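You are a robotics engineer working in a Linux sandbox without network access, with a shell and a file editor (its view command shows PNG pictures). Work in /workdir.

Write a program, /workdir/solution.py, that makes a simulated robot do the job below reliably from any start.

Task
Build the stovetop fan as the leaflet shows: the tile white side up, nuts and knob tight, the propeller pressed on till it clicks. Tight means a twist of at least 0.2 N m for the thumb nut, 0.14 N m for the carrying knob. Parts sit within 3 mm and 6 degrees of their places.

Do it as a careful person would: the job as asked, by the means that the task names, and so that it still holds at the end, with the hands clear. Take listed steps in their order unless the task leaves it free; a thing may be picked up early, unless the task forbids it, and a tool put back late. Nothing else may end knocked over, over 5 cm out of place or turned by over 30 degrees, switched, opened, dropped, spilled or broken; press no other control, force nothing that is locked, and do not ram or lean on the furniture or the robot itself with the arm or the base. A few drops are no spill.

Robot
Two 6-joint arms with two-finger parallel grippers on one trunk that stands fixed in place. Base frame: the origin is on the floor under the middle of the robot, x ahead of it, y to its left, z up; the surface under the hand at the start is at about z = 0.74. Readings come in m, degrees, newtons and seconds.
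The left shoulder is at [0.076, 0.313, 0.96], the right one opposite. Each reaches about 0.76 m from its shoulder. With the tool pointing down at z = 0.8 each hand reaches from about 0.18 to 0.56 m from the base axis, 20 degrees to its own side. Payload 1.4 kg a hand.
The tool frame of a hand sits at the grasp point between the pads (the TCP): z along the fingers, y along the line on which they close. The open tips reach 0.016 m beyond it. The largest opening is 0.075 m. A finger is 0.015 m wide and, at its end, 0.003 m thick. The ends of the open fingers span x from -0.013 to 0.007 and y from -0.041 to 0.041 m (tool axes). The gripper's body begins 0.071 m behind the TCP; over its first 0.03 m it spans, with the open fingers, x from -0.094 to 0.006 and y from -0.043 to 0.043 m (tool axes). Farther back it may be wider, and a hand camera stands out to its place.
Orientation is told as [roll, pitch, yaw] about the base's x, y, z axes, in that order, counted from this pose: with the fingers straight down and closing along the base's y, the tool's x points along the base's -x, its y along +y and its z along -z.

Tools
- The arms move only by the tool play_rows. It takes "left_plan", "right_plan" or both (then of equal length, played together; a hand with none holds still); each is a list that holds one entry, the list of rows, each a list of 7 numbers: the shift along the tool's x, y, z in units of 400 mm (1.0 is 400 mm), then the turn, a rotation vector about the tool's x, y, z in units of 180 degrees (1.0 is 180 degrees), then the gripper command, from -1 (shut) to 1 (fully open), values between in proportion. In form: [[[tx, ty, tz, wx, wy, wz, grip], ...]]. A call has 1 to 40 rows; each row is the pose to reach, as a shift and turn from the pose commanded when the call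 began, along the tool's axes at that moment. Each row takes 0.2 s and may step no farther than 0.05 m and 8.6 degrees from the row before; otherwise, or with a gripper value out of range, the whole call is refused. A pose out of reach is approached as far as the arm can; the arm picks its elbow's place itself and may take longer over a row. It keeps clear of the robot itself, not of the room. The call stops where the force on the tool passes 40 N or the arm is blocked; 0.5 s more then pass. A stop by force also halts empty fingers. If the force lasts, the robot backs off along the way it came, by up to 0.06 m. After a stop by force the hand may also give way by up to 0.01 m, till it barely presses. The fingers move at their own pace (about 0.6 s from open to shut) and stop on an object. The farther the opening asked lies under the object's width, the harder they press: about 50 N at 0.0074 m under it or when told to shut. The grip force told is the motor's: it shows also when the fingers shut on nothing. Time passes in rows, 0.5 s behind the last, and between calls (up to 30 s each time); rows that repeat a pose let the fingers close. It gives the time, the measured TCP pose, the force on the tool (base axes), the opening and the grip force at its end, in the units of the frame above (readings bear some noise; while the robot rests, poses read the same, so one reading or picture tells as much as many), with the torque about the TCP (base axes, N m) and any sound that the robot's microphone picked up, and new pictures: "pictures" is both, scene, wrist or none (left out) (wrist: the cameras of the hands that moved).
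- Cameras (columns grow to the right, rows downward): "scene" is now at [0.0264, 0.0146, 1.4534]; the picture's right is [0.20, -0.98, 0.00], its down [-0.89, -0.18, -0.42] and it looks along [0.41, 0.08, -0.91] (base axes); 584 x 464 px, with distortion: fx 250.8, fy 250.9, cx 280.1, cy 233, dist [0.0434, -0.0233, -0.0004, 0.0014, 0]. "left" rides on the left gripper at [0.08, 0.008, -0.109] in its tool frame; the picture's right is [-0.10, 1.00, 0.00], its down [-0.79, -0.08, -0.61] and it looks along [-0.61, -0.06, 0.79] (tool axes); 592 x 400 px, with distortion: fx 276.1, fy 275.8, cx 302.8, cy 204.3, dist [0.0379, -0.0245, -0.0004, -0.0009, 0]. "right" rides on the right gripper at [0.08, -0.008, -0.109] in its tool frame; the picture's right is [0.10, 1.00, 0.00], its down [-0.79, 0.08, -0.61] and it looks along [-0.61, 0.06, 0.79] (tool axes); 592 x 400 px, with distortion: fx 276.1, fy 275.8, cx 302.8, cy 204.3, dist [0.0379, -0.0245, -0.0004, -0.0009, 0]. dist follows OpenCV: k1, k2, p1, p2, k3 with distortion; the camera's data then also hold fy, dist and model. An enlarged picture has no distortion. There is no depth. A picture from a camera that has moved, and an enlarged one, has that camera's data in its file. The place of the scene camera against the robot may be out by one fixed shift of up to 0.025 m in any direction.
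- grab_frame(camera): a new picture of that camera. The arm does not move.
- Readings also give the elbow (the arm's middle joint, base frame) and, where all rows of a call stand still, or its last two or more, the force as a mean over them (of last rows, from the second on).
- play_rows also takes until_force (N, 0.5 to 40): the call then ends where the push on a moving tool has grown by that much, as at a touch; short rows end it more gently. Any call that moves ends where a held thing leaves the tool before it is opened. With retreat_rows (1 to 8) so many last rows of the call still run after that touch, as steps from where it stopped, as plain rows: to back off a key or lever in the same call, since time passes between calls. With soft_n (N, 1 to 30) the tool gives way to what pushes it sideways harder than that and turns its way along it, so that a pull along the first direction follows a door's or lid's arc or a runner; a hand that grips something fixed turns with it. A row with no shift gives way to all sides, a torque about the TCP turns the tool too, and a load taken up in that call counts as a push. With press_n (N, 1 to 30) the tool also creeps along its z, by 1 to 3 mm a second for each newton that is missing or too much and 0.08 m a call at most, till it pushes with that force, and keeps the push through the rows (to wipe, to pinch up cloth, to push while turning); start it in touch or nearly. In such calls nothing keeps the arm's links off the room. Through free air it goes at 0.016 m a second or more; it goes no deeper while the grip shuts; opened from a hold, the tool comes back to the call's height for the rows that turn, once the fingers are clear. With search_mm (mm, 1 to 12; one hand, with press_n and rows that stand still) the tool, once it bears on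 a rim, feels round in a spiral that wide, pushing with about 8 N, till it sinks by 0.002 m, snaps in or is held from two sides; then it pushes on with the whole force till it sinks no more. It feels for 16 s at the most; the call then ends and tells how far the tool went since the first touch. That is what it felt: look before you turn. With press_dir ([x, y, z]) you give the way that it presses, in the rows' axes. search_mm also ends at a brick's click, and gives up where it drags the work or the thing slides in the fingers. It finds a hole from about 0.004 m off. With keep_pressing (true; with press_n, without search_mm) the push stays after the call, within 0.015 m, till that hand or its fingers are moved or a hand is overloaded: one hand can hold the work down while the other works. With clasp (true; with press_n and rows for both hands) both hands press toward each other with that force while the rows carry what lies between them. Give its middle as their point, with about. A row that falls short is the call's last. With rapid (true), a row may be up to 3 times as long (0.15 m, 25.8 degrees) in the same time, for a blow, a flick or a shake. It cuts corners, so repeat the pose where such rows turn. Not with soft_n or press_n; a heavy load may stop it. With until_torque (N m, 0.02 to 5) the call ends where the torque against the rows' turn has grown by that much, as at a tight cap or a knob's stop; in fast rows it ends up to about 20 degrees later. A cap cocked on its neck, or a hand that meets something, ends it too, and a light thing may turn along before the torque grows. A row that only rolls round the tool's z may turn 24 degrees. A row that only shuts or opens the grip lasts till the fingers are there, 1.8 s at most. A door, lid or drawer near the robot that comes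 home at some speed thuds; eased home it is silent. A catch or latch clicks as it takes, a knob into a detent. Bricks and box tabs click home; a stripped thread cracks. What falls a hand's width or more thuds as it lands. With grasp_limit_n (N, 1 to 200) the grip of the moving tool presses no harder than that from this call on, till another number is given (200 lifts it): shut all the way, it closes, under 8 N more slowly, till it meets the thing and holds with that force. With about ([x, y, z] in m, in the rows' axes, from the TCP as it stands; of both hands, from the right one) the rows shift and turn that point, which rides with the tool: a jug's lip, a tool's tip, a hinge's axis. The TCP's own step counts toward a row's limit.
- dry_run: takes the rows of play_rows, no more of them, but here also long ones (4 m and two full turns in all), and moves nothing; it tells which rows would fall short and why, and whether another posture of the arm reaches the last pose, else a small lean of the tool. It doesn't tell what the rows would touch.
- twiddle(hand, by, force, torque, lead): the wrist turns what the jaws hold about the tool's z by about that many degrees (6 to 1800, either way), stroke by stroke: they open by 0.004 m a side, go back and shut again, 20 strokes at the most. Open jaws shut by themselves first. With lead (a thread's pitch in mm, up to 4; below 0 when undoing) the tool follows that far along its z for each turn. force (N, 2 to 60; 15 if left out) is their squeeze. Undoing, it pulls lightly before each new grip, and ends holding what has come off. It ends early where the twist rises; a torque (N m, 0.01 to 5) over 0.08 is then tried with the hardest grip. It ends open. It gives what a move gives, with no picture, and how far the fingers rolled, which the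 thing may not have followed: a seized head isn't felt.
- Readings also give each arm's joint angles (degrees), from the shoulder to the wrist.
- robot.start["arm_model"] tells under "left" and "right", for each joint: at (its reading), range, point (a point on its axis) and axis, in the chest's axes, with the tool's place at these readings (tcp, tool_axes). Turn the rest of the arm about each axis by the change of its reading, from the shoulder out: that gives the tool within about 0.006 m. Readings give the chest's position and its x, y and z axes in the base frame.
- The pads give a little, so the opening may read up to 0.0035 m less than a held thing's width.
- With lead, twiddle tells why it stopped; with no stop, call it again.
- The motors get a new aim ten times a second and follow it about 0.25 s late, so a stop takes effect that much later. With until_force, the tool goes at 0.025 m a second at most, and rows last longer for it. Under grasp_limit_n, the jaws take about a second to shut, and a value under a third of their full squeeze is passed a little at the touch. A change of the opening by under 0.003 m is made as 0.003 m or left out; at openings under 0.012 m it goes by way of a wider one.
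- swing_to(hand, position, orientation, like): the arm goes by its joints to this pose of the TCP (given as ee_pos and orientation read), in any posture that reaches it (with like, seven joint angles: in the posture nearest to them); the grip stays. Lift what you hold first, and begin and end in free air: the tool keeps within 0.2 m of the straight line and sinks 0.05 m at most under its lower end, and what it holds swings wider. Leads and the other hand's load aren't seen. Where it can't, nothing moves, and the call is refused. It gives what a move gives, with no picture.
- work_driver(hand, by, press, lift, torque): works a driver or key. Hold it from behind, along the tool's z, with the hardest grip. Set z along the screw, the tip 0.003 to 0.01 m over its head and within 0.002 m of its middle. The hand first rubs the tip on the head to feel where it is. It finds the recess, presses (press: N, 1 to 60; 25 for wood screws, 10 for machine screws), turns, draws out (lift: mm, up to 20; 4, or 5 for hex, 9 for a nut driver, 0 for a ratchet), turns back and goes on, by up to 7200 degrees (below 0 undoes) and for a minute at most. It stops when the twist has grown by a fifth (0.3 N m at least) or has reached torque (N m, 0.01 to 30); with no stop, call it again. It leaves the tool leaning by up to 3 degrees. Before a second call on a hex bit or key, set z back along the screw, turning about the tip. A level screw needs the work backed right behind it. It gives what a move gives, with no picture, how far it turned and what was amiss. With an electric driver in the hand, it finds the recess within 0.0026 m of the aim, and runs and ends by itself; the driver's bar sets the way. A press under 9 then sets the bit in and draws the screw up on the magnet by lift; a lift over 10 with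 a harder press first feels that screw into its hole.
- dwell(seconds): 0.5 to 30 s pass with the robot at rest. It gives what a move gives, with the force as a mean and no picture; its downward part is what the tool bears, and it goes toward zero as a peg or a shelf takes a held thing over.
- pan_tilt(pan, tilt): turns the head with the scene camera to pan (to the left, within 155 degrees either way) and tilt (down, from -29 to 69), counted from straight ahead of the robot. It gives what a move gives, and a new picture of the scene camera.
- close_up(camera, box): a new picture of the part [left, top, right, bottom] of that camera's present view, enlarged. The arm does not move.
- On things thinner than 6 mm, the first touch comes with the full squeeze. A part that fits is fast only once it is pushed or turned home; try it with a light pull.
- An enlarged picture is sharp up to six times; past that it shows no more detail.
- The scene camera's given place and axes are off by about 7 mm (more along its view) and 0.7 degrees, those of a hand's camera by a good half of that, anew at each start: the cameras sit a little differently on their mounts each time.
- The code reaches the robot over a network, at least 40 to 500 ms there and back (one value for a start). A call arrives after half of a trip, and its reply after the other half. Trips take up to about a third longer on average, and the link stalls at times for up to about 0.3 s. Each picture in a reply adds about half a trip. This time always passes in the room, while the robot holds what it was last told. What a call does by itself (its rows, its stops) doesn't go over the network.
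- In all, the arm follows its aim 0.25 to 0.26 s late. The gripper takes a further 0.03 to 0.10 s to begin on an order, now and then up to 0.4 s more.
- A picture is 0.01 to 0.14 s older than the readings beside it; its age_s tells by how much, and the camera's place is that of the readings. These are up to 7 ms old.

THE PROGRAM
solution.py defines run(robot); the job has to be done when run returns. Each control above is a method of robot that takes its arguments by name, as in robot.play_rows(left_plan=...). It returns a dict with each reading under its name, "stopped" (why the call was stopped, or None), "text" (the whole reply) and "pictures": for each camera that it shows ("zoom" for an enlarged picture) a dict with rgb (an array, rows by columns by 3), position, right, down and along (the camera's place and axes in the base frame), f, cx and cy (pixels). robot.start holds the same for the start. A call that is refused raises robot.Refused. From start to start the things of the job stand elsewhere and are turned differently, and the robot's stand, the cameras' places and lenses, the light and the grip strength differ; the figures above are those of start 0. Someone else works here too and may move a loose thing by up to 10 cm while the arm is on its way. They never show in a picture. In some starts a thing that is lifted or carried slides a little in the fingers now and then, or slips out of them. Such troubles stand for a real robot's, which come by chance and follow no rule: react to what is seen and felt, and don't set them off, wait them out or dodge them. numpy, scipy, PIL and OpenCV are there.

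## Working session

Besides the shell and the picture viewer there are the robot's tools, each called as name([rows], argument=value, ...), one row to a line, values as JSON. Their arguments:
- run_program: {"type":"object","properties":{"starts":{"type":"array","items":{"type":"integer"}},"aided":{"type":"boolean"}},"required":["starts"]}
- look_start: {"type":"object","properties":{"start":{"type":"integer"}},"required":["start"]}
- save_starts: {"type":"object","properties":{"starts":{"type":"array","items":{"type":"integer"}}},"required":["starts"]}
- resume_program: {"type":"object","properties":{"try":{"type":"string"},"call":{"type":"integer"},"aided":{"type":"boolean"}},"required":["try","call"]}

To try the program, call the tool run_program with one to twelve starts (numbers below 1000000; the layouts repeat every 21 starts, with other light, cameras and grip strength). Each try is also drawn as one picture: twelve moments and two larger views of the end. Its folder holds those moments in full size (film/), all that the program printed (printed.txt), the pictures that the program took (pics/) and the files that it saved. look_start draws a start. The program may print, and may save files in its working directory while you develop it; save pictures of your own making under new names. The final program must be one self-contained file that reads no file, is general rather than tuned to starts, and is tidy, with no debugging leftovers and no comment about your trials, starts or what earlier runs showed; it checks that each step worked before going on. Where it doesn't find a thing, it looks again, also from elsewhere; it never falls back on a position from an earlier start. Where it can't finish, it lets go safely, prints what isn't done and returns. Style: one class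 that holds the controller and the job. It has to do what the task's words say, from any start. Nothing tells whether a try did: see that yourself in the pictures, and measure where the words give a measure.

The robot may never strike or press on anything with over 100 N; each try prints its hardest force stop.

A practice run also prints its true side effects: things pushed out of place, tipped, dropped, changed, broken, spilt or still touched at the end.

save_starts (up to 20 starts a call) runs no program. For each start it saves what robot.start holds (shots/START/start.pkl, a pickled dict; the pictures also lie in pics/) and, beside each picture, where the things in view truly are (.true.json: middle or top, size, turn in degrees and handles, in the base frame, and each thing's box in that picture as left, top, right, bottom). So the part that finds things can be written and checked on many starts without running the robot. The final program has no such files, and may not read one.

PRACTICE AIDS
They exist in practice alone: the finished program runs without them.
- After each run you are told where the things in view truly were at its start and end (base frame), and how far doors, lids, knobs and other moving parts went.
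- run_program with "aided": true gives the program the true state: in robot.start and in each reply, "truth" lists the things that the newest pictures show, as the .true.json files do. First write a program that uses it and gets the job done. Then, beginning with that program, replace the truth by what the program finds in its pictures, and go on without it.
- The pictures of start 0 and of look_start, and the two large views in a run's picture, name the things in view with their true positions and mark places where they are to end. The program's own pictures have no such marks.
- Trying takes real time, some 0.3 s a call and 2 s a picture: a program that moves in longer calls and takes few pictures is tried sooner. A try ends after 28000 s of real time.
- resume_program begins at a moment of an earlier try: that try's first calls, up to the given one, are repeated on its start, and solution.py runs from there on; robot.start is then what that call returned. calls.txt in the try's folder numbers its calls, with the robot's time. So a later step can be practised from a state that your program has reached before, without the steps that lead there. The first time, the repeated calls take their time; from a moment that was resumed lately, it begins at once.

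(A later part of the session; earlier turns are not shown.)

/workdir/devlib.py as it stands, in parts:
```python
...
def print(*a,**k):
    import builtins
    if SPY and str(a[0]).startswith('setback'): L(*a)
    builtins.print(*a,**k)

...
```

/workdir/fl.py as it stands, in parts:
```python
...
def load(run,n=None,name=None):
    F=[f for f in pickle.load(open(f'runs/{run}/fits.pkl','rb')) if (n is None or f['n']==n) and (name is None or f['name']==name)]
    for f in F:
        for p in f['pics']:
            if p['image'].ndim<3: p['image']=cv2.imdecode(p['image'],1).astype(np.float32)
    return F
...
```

```bash
cd /workdir; python3 - <<'E'
import pickle,numpy as np
np.set_printoptions(precision=1,suppress=True,linewidth=200)
for run,lo,hi in (('067_start1',350,362),('067_start8',800,822),('067_start12',440,462),('067_start8',520,535)):
    K=pickle.load(open(f'runs/{run}/kd.pkl','rb'));print(run)
    for k in K:
        if lo<=k[0]<=hi: print(k[0],k[1][0],k[2],k[3],k[2]-k[3])
E
grep ODD runs/067_start*/log.txt | cut -c1-200 | head -20; awk '/^\[(35[2-6]) /' runs/067_start1/log.txt | head -3 | cut -c1-100; ls runs/067_start1/pics | sed -n 1,3p
```

```text
067_start1
351 l [ 10.1  28.3 113.1   6.6  91.1  -2.5] [ 10.3  28.7 113.5   6.4  90.6  -2.7] [-0.2 -0.4 -0.4  0.2  0.5  0.2]
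353 l [ 10.1  28.3 113.1   6.6  91.1  -2.5] [ 10.3  28.6 113.6   6.2  90.6  -2.8] [-0.2 -0.4 -0.5  0.4  0.5  0.2]
354 l [10.1 66.1 23.4 77.7 90.5 -8.3] [10.  67.1 22.5 78.8 90.3 -8.4] [ 0.1 -1.   0.9 -1.   0.3  0.1]
356 l [10.2 72.9 18.  81.5 90.6 -8.3] [10.1 76.  16.4 83.2 90.6 -8.4] [ 0.1 -3.1  1.6 -1.7 -0.   0.1]
358 l [10.2 74.7 18.  82.3 90.7 -8.2] [10.3 75.  13.8 83.3 90.6 -8.3] [-0.1 -0.3  4.2 -1.   0.1  0.2]
359 r [-58.9 -10.1 118.9  58.2  90.6   6.9] [-58.9  -9.6 118.9  57.9  90.5   7.1] [-0.  -0.5  0.   0.2  0.  -0.2]
360 l [10.2 74.7 18.  82.3 90.7 -8.2] [10.3 72.  21.6 78.3 90.6 -8.3] [-0.1  2.7 -3.6  4.   0.1  0.1]
361 l [10.4 71.7 18.  84.  90.8 -8.2] [10.3 70.4 18.8 80.8 90.5 -8.4] [ 0.1  1.2 -0.8  3.2  0.2  0.3]
362 r [-58.9 -10.1 118.9  58.2  90.6   6.9] [-58.8  -9.7 118.9  57.8  90.6   7.1] [-0.2 -0.4 -0.   0.3 -0.1 -0.2]
067_start8
800 r [ 25.2  78.6  27.2  76.1  92.5 -92.5] [ 25.2  78.6  26.5  77.   92.5 -92.7] [-0.  -0.   0.7 -0.9  0.   0.2]
802 r [ 25.2  78.6  27.3  76.3  92.5 -92.5] [ 25.2  78.4  27.4  76.6  92.5 -92.7] [ 0.   0.3 -0.2 -0.3  0.   0.2]
804 r [ 25.2  78.   28.5  75.5  92.5 -92.5] [ 25.2  77.3  28.7  75.4  92.5 -92.7] [ 0.   0.7 -0.2  0.1  0.1  0.2]
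806 r [ 25.2  77.1  30.   74.6  92.5 -92.5] [ 25.2  77.4  29.4  75.5  92.5 -92.8] [-0.  -0.3  0.6 -0.9  0.   0.2]
808 r [ 25.3  77.1  30.3  74.6  92.6 -92.5] [ 25.2  77.2  29.6  75.3  92.5 -92.8] [ 0.  -0.1  0.7 -0.7  0.1  0.3]
810 r [ 25.3  77.3  30.   74.8  92.5 -92.5] [ 25.3  77.1  29.9  75.2  92.5 -92.8] [ 0.   0.2  0.1 -0.4  0.   0.2]
812 r [ 25.3  77.1  30.4  74.6  92.6 -92.5] [ 25.3  76.4  31.3  74.3  92.5 -92.8] [ 0.   0.7 -1.   0.3  0.1  0.2]
813 r [ 25.3  77.1  30.4  74.6  92.6 -92.5] [ 25.2  76.4  31.2  74.4  92.5 -92.7] [ 0.1  0.7 -0.8  0.2  0.1  0.2]
815 r [ 25.3  79.5  18.   84.   92.6 -92.5] [ 25.2  80.1  19.5  83.2  92.4 -92.8] [ 0.1 -0.5 -1.5  0.8  0.1  0.3]
817 l [-58.2 -10.3 119.3  61.8  92.3   1.4] [-58.3 -10.8 119.7  61.9  92.3   1.6] [ 0.1  0.5 -0.4 -0.   0.1 -0.2]
818 r [ 25.3  79.8  20.3  83.1  92.6 -92.5] [ 25.2  80.9  19.8  83.6  92.5 -92.7] [ 0.1 -1.   0.5 -0.5  0.   0.2]
819 r [ 25.3  80.1  18.   84.   92.6 -92.5] [ 25.2  78.9  22.9  82.   92.5 -92.7] [ 0.   1.2 -4.9  2.   0.1  0.2]
820 l [-58.2 -10.3 119.3  61.8  92.3   1.4] [-58.2 -10.8 119.7  61.9  92.3   1.6] [-0.   0.5 -0.4 -0.   0.1 -0.2]
821 l [-58.2 -11.3 111.   71.1  92.3   1.3] [-58.2 -11.8 111.4  71.   92.3   1.7] [-0.   0.6 -0.4  0.1  0.  -0.4]
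822 l [-58.4 -10.3 119.4  61.9  92.3   1.2] [-58.4  -9.6 119.8  61.9  92.3   1.4] [ 0.  -0.6 -0.4 -0.  -0.  -0.1]
067_start12
443 l [43.1 28.5 82.4 67.4 99.9 87.3] [42.9 28.8 82.9 67.7 99.9 87.4] [ 0.1 -0.3 -0.5 -0.3  0.  -0.1]
444 l [42.8 28.8 82.5 67.8 99.9 87.3] [42.9 28.8 82.9 67.7 99.9 87.3] [-0.1  0.  -0.4  0.1  0.   0. ]
445 l [42.8 28.8 82.5 67.8 99.9 87.3] [42.8 28.8 82.9 67.6 99.9 87.2] [-0.   0.  -0.4  0.1  0.   0.1]
446 l [43.2 28.2 74.4 76.5 99.9 87.7] [43.1 28.4 74.7 76.3 99.9 87.6] [ 0.1 -0.2 -0.3  0.3  0.   0.1]
447 l [42.9 28.4 74.4 76.4 99.9 87.5] [42.9 28.4 74.6 76.3 99.9 87.5] [ 0.  -0.  -0.3  0.1  0.   0. ]
448 r [ 43.5 -23.4 118.3  66.   88.6  -3.6] [ 43.5 -23.9 118.6  65.9  88.3  -3.6] [ 0.   0.5 -0.3  0.   0.3 -0. ]
449 l [42.9 28.4 74.4 76.4 99.9 87.5] [42.9 28.5 74.6 76.3 99.9 87.6] [-0.  -0.  -0.2  0.1  0.  -0. ]
450 l [43.3 29.4 63.7 84.  99.9 88. ] [43.2 29.6 63.7 83.7 99.9 88.2] [ 0.1 -0.2  0.1  0.3 -0.  -0.2]
451 r [ 43.5 -23.4 118.3  66.   88.6  -3.6] [ 43.4 -23.7 118.6  66.   88.3  -3.6] [ 0.   0.3 -0.2 -0.   0.3  0. ]
452 r [ 43.2 -22.8 108.9  74.9  88.6  -3.9] [ 43.2 -22.1 109.4  74.6  88.3  -4. ] [-0.  -0.7 -0.5  0.2  0.3  0.1]
453 l [43.1 29.6 63.4 83.8 99.9 88.1] [43.1 29.6 63.7 83.6 99.9 88.2] [-0.  -0.  -0.3  0.1  0.  -0.1]
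454 r [ 43.2 -22.1 109.1  74.7  88.6  -4.1] [ 43.2 -22.  109.4  74.6  88.3  -4. ] [ 0.1 -0.  -0.3  0.   0.3 -0.1]
455 l [43.1 29.6 63.4 83.8 99.9 88.1] [43.1 29.7 63.6 83.7 99.9 88.3] [-0.  -0.1 -0.2  0.1  0.  -0.1]
456 l [ 43.4  32.9  48.8  84.  100.   88.7] [43.3 33.4 48.2 83.7 99.9 88.6] [ 0.1 -0.5  0.6  0.3  0.1  0.1]
457 r [ 43.2 -22.1 109.1  74.7  88.6  -4.1] [ 43.1 -22.1 109.4  74.6  88.3  -4.1] [ 0.1  0.  -0.3  0.1  0.3  0. ]
458 r [ 42.9 -20.4  98.7  83.4  88.5  -4.3] [ 42.9 -19.6  98.6  83.3  88.2  -4.4] [-0.  -0.8  0.   0.2  0.3  0.1]
459 l [43.2 33.4 47.8 83.9 99.9 88.5] [43.2 33.5 48.  83.9 99.8 88.7] [ 0.  -0.1 -0.1  0.   0.1 -0.1]
460 r [ 42.9 -19.6  98.2  83.4  88.5  -4.4] [ 43.  -19.7  98.6  83.3  88.3  -4.3] [-0.2  0.1 -0.4  0.1  0.2 -0.2]
461 l [43.2 33.4 47.8 83.9 99.9 88.5] [43.2 33.6 47.9 84.  99.8 88.7] [ 0.  -0.1 -0.1 -0.   0.1 -0.1]
462 l [43.5 44.8 18.  84.  99.9 89.1] [43.4 43.4 18.6 82.5 99.7 89. ] [ 0.1  1.3 -0.6  1.5  0.2  0.1]
067_start8
520 l [-19.   64.7  30.4  75.6  92.4   2.1] [-19.1  64.8  30.6  75.8  92.5   2.2] [ 0.1 -0.1 -0.2 -0.2 -0.1 -0.1]
522 l [-19.   65.5  37.7  67.5  92.4   2.1] [-19.1  65.4  38.3  67.4  92.5   2.2] [ 0.   0.1 -0.6  0.1 -0.  -0.1]
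524 l [-19.   65.5  37.7  67.5  92.4   2.1] [-19.1  65.4  38.3  67.4  92.2   2.2] [ 0.   0.1 -0.6  0.1  0.2 -0.1]
526 l [-19.   68.9  19.7  82.3  92.3   1.8] [-19.   68.   21.4  81.2  92.3   2.2] [-0.   0.8 -1.7  1.1  0.  -0.4]
528 l [-18.9  68.5  20.1  82.   92.3   1.8] [-19.   68.3  20.7  82.   92.3   2.2] [ 0.1  0.2 -0.6 -0.   0.1 -0.4]
529 r [-60.  -10.6 119.3  63.8  92.1   4.4] [-59.9 -10.7 119.4  63.7  92.2   4.2] [-0.1  0.  -0.2  0.1 -0.1  0.2]
530 l [-18.9  68.9  18.   84.   92.3   1.8] [-18.9  70.   20.6  82.7  92.3   2.2] [ 0.1 -1.1 -2.6  1.3 -0.  -0.4]
531 r [-60.  -10.6 119.3  63.8  92.1   4.4] [-59.9 -10.6 119.4  63.7  92.3   4.2] [-0.1  0.  -0.1  0.1 -0.2  0.1]
532 r [-60.  -11.4 110.8  73.1  92.2   4.4] [-59.8 -12.1 111.3  72.7  92.2   4.3] [-0.2  0.6 -0.5  0.4 -0.   0.1]
533 r [-59.9 -10.3 119.5  63.6  92.2   3.8] [-59.7  -9.8 120.   63.7  92.3   4.1] [-0.2 -0.5 -0.4 -0.2 -0.1 -0.3]
534 l [-18.9  70.1  19.9  83.   92.3   1.8] [-19.   69.2  23.7  81.3  92.2   2.2] [ 0.1  0.9 -3.8  1.7  0.1 -0.3]
535 r [-59.8 -10.  119.6  63.8  92.3   4.1] [-59.6  -9.8 120.   63.7  92.4   4.2] [-0.2 -0.1 -0.3  0.1 -0.1 -0. ]
[352 535s]   fit block q=0.81 at [566.71 212.06 739.57] yaw 73.7 tilt 0.4 d [ 2.91  1.18 -0.39 -0.34
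[352 535s]   fit block q=0.81 at [566.73 212.05 739.56] yaw 73.7 tilt 0.4 d [-0.   -0.02 -0.01 -0.02
[352 535s]   fit block q=0.84 at [566.56 211.96 739.64] yaw -106.0 tilt 0.4 d [ 0.14 -0.12  0.07 -0.
000_left.json
000_left.png
000_right.json
```

```bash
cd /workdir; ls; wc -l src/*.py
```

```text
__pycache__
ba.py
ba2.py
ba3.py
ba_f.py
built.py
cal1.py
cal2.py
dev_a.py
dev_b.py
dev_c.py
dev_data.py
dev_nut.py
dev_servo.py
devlib.py
ed.py
feas.py
fl.py
kin.py
lg
mk.sh
mock.py
mock2.py
models2.py
models_cal.py
mont.py
off.py
pics
plot.py
runs
shots
site_eval.py
solution.py
src
src_v1
start0
t.py
t2.py
tmp
views.py
   86 src/a_geometry.py
  142 src/b_shapes.py
  113 src/c_parts.py
  221 src/d_vision.py
   75 src/e_arms.py
   90 src/f_gripper.py
  215 src/k_motion.py
  176 src/l_looking.py
  170 src/m_handling.py
  234 src/n_fitting.py
  109 src/o_a_screwing.py
   95 src/o_z_pressing.py
  112 src/p_job.py
 1838 total
```

```bash
cd /workdir; cat src/a_geometry.py src/b_shapes.py src/c_parts.py
```

```text
"""Builds the stovetop fan. Lengths are in mm, angles in degrees, poses are 4 x 4 matrices."""
import itertools
from collections import namedtuple
from types import SimpleNamespace

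import cv2
import numpy as np
from scipy.optimize import least_squares
from scipy.spatial import ConvexHull
from scipy.spatial.distance import cdist
from scipy.spatial.transform import Rotation

TABLE = 740.0
X, Y, Z = np.eye(3)


# ---------------------------------------------------------------- poses

def shift(x=0.0, y=0.0, z=0.0):
    pose = np.eye(4)
    pose[:3, 3] = x, y, z
    return pose


def turn(axis, degrees):
    return from_twist(np.r_[0, 0, 0, np.asarray(axis, float) * degrees])


def from_twist(twist):
    """The pose that a shift and a rotation vector stand for."""
    pose = shift(*twist[:3])
    pose[:3, :3] = cv2.Rodrigues(np.radians(twist[3:]))[0]
    return pose


def to_twist(pose):
    return np.r_[pose[:3, 3], Rotation.from_matrix(pose[:3, :3]).as_rotvec(degrees=True)]


def inv(pose):
    return np.linalg.inv(pose)


def apply(pose, points):
    return np.asarray(points, float) @ pose[:3, :3].T + pose[:3, 3]


def unit(vectors):
    vectors = np.asarray(vectors, float)
    return vectors / (np.linalg.norm(vectors, axis=-1, keepdims=True) + 1e-12)


def wrap(degrees, period=360.0):
    return (degrees + period / 2) % period - period / 2


def heading(vector):
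    return float(np.degrees(np.arctan2(vector[1], vector[0])))


def angle_between(a, b):
    return float(np.degrees(np.arccos(np.clip(unit(a) @ unit(b), -1, 1))))


def align(a, b):
    """The smallest rotation that takes direction a to direction b."""
    return turn(unit(np.cross(a, b)), angle_between(a, b))


def standing(x, y, yaw, z=TABLE):
    return shift(x, y, z) @ turn(Z, yaw)


def upright(pose, z=None):
    """The pose without its tilt."""
    return standing(*pose[:2, 3], heading(pose[:3, 0]), pose[2, 3] if z is None else z)


def resting(pose):
    """The pose of a part that stands on the table, if it is about that low, or else level."""
    return upright(pose, TABLE if pose[2, 3] < TABLE + 12 else None)


def blend(a, b, share):
    """The pose that lies the given share of the way from a to b."""
    return a @ from_twist(to_twist(inv(a) @ b) * share)
# ---------------------------------------------------------------- shapes
# A shape holds convex solids (as planes, for what hides what) and points on its edges. Each edge
# point has a tangent, the normals of its two faces, a weight, the share of that weight which is
# left when both faces show, and a colour cue: the weights on log R, G and B whose sum is greater
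# inside the outline than outside.

ANY, DARK, LIGHT, WARM = (0, 0, 0), (-.3, -.4, -.3), (1, -.3, -.3), (1, -.5, -.5)
EDGE_FIELDS = ("point", "tangent", "face1", "face2", "crease", "weight", "cue")


def circle(radius, x=0.0, y=0.0):
    angles = np.radians(np.arange(0, 360, 4))
    return np.c_[x + radius * np.cos(angles), y + radius * np.sin(angles)]


def rectangle(x0, x1, y0, y1):
    return np.array([[x0, y0], [x1, y0], [x1, y1], [x0, y1]], float)


def rounded(corners, radius):
    """A convex counter-clockwise outline with its corners rounded off."""
    corners, points = np.asarray(corners, float), []
    for before, corner, after in zip(np.roll(corners, 1, 0), corners, np.roll(corners, -1, 0)):
        a, b = unit(corner - before), unit(after - corner)
        bend = np.radians(wrap(heading(b) - heading(a)))
        centre = corner - a * radius * np.tan(bend / 2) + radius * np.array([-a[1], a[0]])
        angles = np.radians(heading(a) - 90) + np.linspace(0, bend, 7)
        points += list(centre + radius * np.c_[np.cos(angles), np.sin(angles)])
    return np.array(points)


def edge_points(point, tangent, face1, face2, weight, cue, crease=.4):
    count = len(point)
    values = (point, tangent, face1, face2, crease, weight, cue)
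    widths = (3, 3, 3, 3, 0, 0, 3)
    shape = {name: np.broadcast_to(np.asarray(value, float), (count, 3) if width else (count,))
             for name, value, width in zip(EDGE_FIELDS, values, widths)}
    return dict(shape, solids=[])


NOTHING = edge_points(np.zeros((0, 3)), X, X, X, 0, ANY)


def outline_sides(outline):
    sides = np.roll(outline, -1, 0) - outline
    along = np.c_[unit(sides), np.zeros(len(sides))]
    return np.linalg.norm(sides, axis=1), along, np.cross(along, Z)


def rim(outline, z, step, weight=1.0, cue=ANY, up=1, hole=False, crease=.4):
    """The edge where an outline's wall meets a flat face that looks up or down."""
    lengths, along, outward = outline_sides(outline)
    ends = np.cumsum(lengths)
    count = max(6, int(ends[-1] / step + .37))
    way = (np.arange(count) + .5) * ends[-1] / count
    k = np.searchsorted(ends, way)
    point = np.c_[outline[k], np.full(count, z)] + along[k] * (way - ends[k] + lengths[k])[:, None]
    return edge_points(point, along[k], up * Z, outward[k] * (-1 if hole else 1), weight, cue, crease)


def solid(outline, z0, z1):
    """A convex prism that hides things but has no edges to look for."""
    coarse = outline[::max(1, len(outline) // 14)]
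    outward = outline_sides(coarse)[2]
    planes = np.c_[outward, -np.sum(outward[:, :2] * coarse, 1)]
    return dict(NOTHING, solids=[np.r_[planes, [[0, 0, 1, -z1], [0, 0, -1, z0]]]])


def prism(outline, z0, z1, step, top=1.0, bottom=1.0, sides=1.0, cue=ANY):
    """A convex prism; top, bottom and sides tell how much these edges count."""
    parts = [solid(outline, z0, z1)]
    if top:
        parts.append(rim(outline, z1, step, top, cue))
    if bottom:
        parts.append(rim(outline, z0, step, bottom, cue, up=-1))
    if sides:
        outward = outline_sides(outline)[2]
        count = max(1, int((z1 - z0) / step + .37))
        heights = z0 + (np.arange(count) + .5) * (z1 - z0) / count
        k = np.repeat(np.arange(len(outline)), count)
        face1, face2 = outward[k - 1], outward[k]
        parts.append(edge_points(np.c_[outline[k], np.tile(heights, len(outline))], Z, face1, face2,
                                 sides, cue, crease=.4 * (np.sum(face1 * face2, 1) < .85)))
    return union(*parts)


def lathe(profile, step, cue):
    """A turned shape from its profile: radius, height, and how much that edge counts as an outline and
    as a crease. The profile runs from the underside outward and up."""
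    profile, ring = np.array(profile, float), circle(1)
    out = np.c_[ring, np.zeros(len(ring))]
    slopes = unit(np.diff(np.r_[[[0, profile[0, 1]]], profile[:, :2], [[0, profile[-1, 1]]]], axis=0))
    faces = [out * up - Z * outward for outward, up in slopes]
    parts = []
    for (radius, z, weight, crease), below, above in zip(profile, faces, faces[1:]):
        k = np.linspace(0, len(ring), min(len(ring), int(6.3 * radius / step)), endpoint=False).astype(int)
        if weight:
            parts.append(edge_points(out[k] * radius + Z * z, np.cross(Z, out[k]), below[k], above[k], weight, cue, crease))
    for a, b in zip(profile, profile[1:]):
        if abs(a[0] - b[0]) < .01:
            parts.append(prism(circle(a[0]), a[1], b[1], step, 0, 0, min(a[2], b[2]), cue))
        elif b[1] - a[1] > .3:
            parts.append(hull(np.r_[out[::6] * a[0] + Z * a[1], out[::6] * b[0] + Z * b[1]]))
    return union(*parts)


def hull(corners):
    """The convex solid round some corners."""
    return dict(NOTHING, solids=[np.unique(ConvexHull(corners).equations.round(6), axis=0)])


def rounded_box(halves, radius, step, cue):
    parts = []
    for k in range(3):
        a, b, c = np.roll(halves, -k)
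        edges = prism(rounded(rectangle(-a, a, -b, b), radius), radius - c, c - radius, step, 0, 0, cue=cue)
        parts.append(moved(edges, turn(unit([1, 1, 1]), 120 * k)))
    return union(*parts)


def union(*shapes):
    merged = {name: np.concatenate([shape[name] for shape in shapes]) for name in EDGE_FIELDS}
    return dict(merged, solids=[planes for shape in shapes for planes in shape["solids"]])


def moved(shape, pose):
    turned = {name: shape[name] @ pose[:3, :3].T for name in ("tangent", "face1", "face2")}
    return dict(shape, **turned, point=apply(pose, shape["point"]),
                solids=[planes @ inv(pose) for planes in shape["solids"]])


def hidden(points, eye, solids, margin):
    """Which points lie behind one of the solids, each grown by the margin."""
    result = np.zeros(len(points), bool)
    for planes in solids:
        start = points @ planes[:, :3].T + planes[:, 3] - margin
        rate = (eye - points) @ planes[:, :3].T
        crossing = -start / np.where(np.abs(rate) < 1e-9, 1e-9, rate)
        enter = np.where(rate < 0, crossing, 0).max(1)
        leave = np.where(rate >= 0, crossing, 1).min(1)
        result |= np.maximum(enter, 0) < np.minimum(leave, 1)
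    return result
# ---------------------------------------------------------------- the parts
# Each part's origin is on its underside; the front of the fan is -y.

def square(half):
    return rectangle(-half, half, -half, half)


def foot_shape():
    base = rounded([(64.9, 49.8), (-64.9, 49.8), (-64.9, -30.2), (-40, -86.9), (40, -86.9), (64.9, -30.2)], 13.7)
    ring = union(rim(circle(23.1), 7.7, 2, .6, up=-1), rim(circle(23.1), 11.9, 2, .6, crease=1),
                 rim(circle(20.5), 12.6, 2, .6, hole=True, crease=1))
    return union(prism(base, 0, 7.3, 3, cue=DARK), solid(rectangle(-24, 24, -15, 15), 8, 66),
                 solid(rectangle(-38, 38, -15, 15), 8, 16), solid(rectangle(-36, 36, -15, 15), 56, 66),
                 prism(rectangle(-74.7, 74.7, -25.6, 25.6), 66.3, 73.4, 2.5, cue=DARK),
                 *[prism(circle(3, x), 73.4, 102, 1.5, top=0, bottom=0, cue=LIGHT) for x in (-60, 60)],
                 rim(square(23.7), 76, 3, .3), rim(square(23.7), 73.4, 3, .3, up=-1), rim(square(20.7), 76, 3, .3, hole=True),
                 moved(ring, shift(y=-58)))


def block_shape():
    fins = [rim(rectangle(x - 1.2, x + 1.2, -25.9, 25.9), 87.7, 3, .5) for x in np.linspace(-22.7, 22.7, 7)]
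    lips = [prism(rectangle(x - 3.8, x + 3.8, -32.7, -29.8), 39.5, 67.6, 2, bottom=0, cue=DARK) for x in (-19.4, 19.4)]
    walls = [solid(rectangle(x - 2, x + 2, -29.9, -25.9), 39.5, 65.6) for x in (-21.4, 21.4)]
    return union(prism(rectangle(-75, 75, -26, 26), 0, 6.4, 2.5, bottom=.3, sides=.3),
                 *[rim(circle(3.5, x), 6.4, 1.2, hole=True) for x in (-60, 60)],
                 prism(rectangle(-23.9, 23.9, -25.9, 25.9), 6.4, 87.4, 3, top=0, bottom=0, sides=.4), *fins,
                 prism(rectangle(-23.8, 23.8, -9, 9), 87.7, 91.4, 2, bottom=0, sides=0),
                 prism(circle(2.9), 91.4, 100, 1.5, top=0, bottom=0, sides=.4), *lips, *walls,
                 prism(rectangle(-23.4, 23.4, -32.6, -25.9), 36, 39.5, 2, cue=DARK))


def pocket_evidence(block, pose, picture, blockers):
    """Above zero if the picture shows the block's pocket where this pose has it, below zero if it does not."""
    pose = fit_pose(block, pose, [picture], leeway([3, 3, 3, 1, 1, 2]), blockers, 1.5)[0]
    edges = visible_edges(block, pose, picture, blockers)
    edges["offset"], edges["merit"] = edge_candidates(picture, edges, 4)
    trust = match_edges(edges, edges["pixel"], np.hypot(.6, .15 * edges["scale"]))[1]
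    telling = (edges["point"][:, 1] < -26.5) & (np.abs(block["tangent"][edges["index"], 2]) < .5)
    return (trust - .37) @ (edges["weight"] * telling)


def motor_shape():
    shaft = union(prism(circle(1.9), 29, 42.7, 1, top=.3, bottom=0, sides=.3), rim(circle(5), 29, 1, .5))
    return union(prism(rectangle(-18.9, 18.9, -3, 0), .5, 29.5, 1.2, top=.6, bottom=0, sides=.15),
                 moved(rounded_box([14.8, 12, 15], 2.5, 1.2, WARM), shift(0, -15, 15)),
                 moved(shaft, shift(z=15) @ turn(X, 90)))


def propeller_shape():
    side = np.c_[[10, 25, 40, 52, 64, 74, 78, 79.2], [5.5, 10.8, 16.5, 19.2, 17.9, 15.5, 10.1, 5]]
    blade = prism(np.r_[side * [1, -1], side[::-1]], -.5, .5, 3, sides=0, cue=WARM)
    blade = moved(dict(blade, crease=0 * blade["crease"]), shift(z=7.4) @ turn(X, 17.6))
    return union(*[moved(blade, turn(Z, angle)) for angle in (0, 90, 180, 270)],
                 prism(circle(10.4), 0, 25.5, 1, top=0, bottom=.3, cue=DARK),
                 rim(circle(10.4), 25.5, 1, cue=DARK, crease=0), rim(circle(6.5), 29.3, 1, .5, cue=DARK, crease=0))


def kind(shape, colour, spread, size, middle, period, width, grip, floor, azimuths=range(0, 360, 15), pad=(0, 0, 11)):
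    """A kind of part. It shows as a patch of that colour and size round its middle, and looks the
    same after a turn by its period (0: any turn). It is that wide where it is gripped, with the
    tool's point pad at its point grip, the finger tips above its floor, from one of the azimuths."""
    return SimpleNamespace(shape=shape, colour=colour, spread=spread, size=size, middle=np.array(middle, float),
                           period=period, width=width, grip=grip, floor=floor, azimuths=azimuths, pad=np.array(pad),
                           opening=min(75, width + 30))


WHITE, BRASS = (.29, -.03, .5), (.52, .6, -.05)
KINDS = {
    "foot": kind(foot_shape(), (.33, -.04, -.85), (.15, .12, .3), 110, (0, -8, 40), 360,
                 51.4, (0, 0, 70), 50, (0, 180), (-4, 0, 3)),
    "propeller": kind(propeller_shape(), BRASS, (.15, .2, .45), 150, (0, 0, 8), 90, 20.8, (0, 0, 21), 13),
    "block": kind(block_shape(), (.36, .07, .05), (.15, .15, .3), 100, (0, 0, 35), 360,
                  49.8, (0, 0, 79), 70, (0, 90, 180, 270), (-2, 0, 7)),
    "motor": kind(motor_shape(), (1.07, .08, -.5), (.25, .15, .4), 34, (0, -14, 20), 360,
                  30, (0, -18, 15), 4, (90,), (0, 0, 10)),
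    "tile": kind(union(prism(square(20.1), 9.5, 10.2, 1.5, bottom=0, sides=0, cue=LIGHT),
                       prism(square(19.8), 0.3, 6.6, 1.5, top=0, cue=WARM), solid(square(19), 6, 9.5)),
                 WHITE, (.15, .12, .25), 40, (0, 0, 9), 90, 40, (0, 0, 7), 4.5, (0, 90, 180, 270)),
    "thermometer": kind(union(lathe([(18.5, 0, .7, 0), (19, 1, 1, .5), (19, 12.7, 1, .7), (17.6, 14.25, 1, .7)], 1.5, WARM),
                              rim(circle(16.3), 14.5, 1.2, 1.5, cue=LIGHT, crease=.7)),
                        WHITE, (.18, .18, .25), 34, (0, 0, 14), 0, 38, (0, 0, 9), 3.7),
    "knob": kind(union(prism(circle(9), 0, 13.5, 1, top=0, cue=WARM), prism(circle(14.9), 13.5, 25.1, 1, cue=WARM)),
                 (.5, .25, .15), (.13, .13, .3), 32, (0, 0, 21), 0, 30, (0, 0, 18), 12),
    "spacer": kind(union(prism(circle(10.95), .3, 9.5, .9, cue=WARM), rim(circle(3.45), 9.5, .9, hole=True)),
                   (.78, .43, -.2), (.13, .15, .3), 22, (0, 0, 7), 0, 22, (0, 0, 7), 2),
    "nut": kind(union(prism(circle(13.35), 4, 12.9, 1, cue=WARM), rim(circle(3.1), 14, .7, hole=True)),
                BRASS, (.2, .27, .45), 27, (0, 0, 11), 0, 26.7, (0, 0, 8), 3, range(0, 360, 10)),
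}


Way = namedtuple("Way", "side azimuth tilt")    # a way to grip a part


def grasp(kind, way):
    """The tool's pose in a part's frame when it grips the part."""
    pose = shift(*kind.grip) @ pointing(way.azimuth, way.tilt) @ shift(*-kind.pad)
    return shift(z=max(0, kind.floor - apply(pose, [7, 0, 16])[2])) @ pose


def centred(in_hand, hold):
    """A part's pose in the hand once the pads have drawn it to their middle and square to them."""
    return from_twist(to_twist(in_hand @ hold) * [1, 0, 1, 0, 1, 0]) @ inv(hold)


def backed(tool):
    """The pose from which the tool comes to a grip."""
    return shift(z=20) @ tool @ shift(z=-20)


def is_seated(error, travel=0):
    """Whether a part that is this far off its seat sits in it; it may be higher or lower by the travel."""
    x, y, z = error[:3, 3]
    return np.linalg.norm([x, y, max(0, abs(z) - travel)]) < 2.5 and angle_between(error[:3, 2], Z) < 4
```

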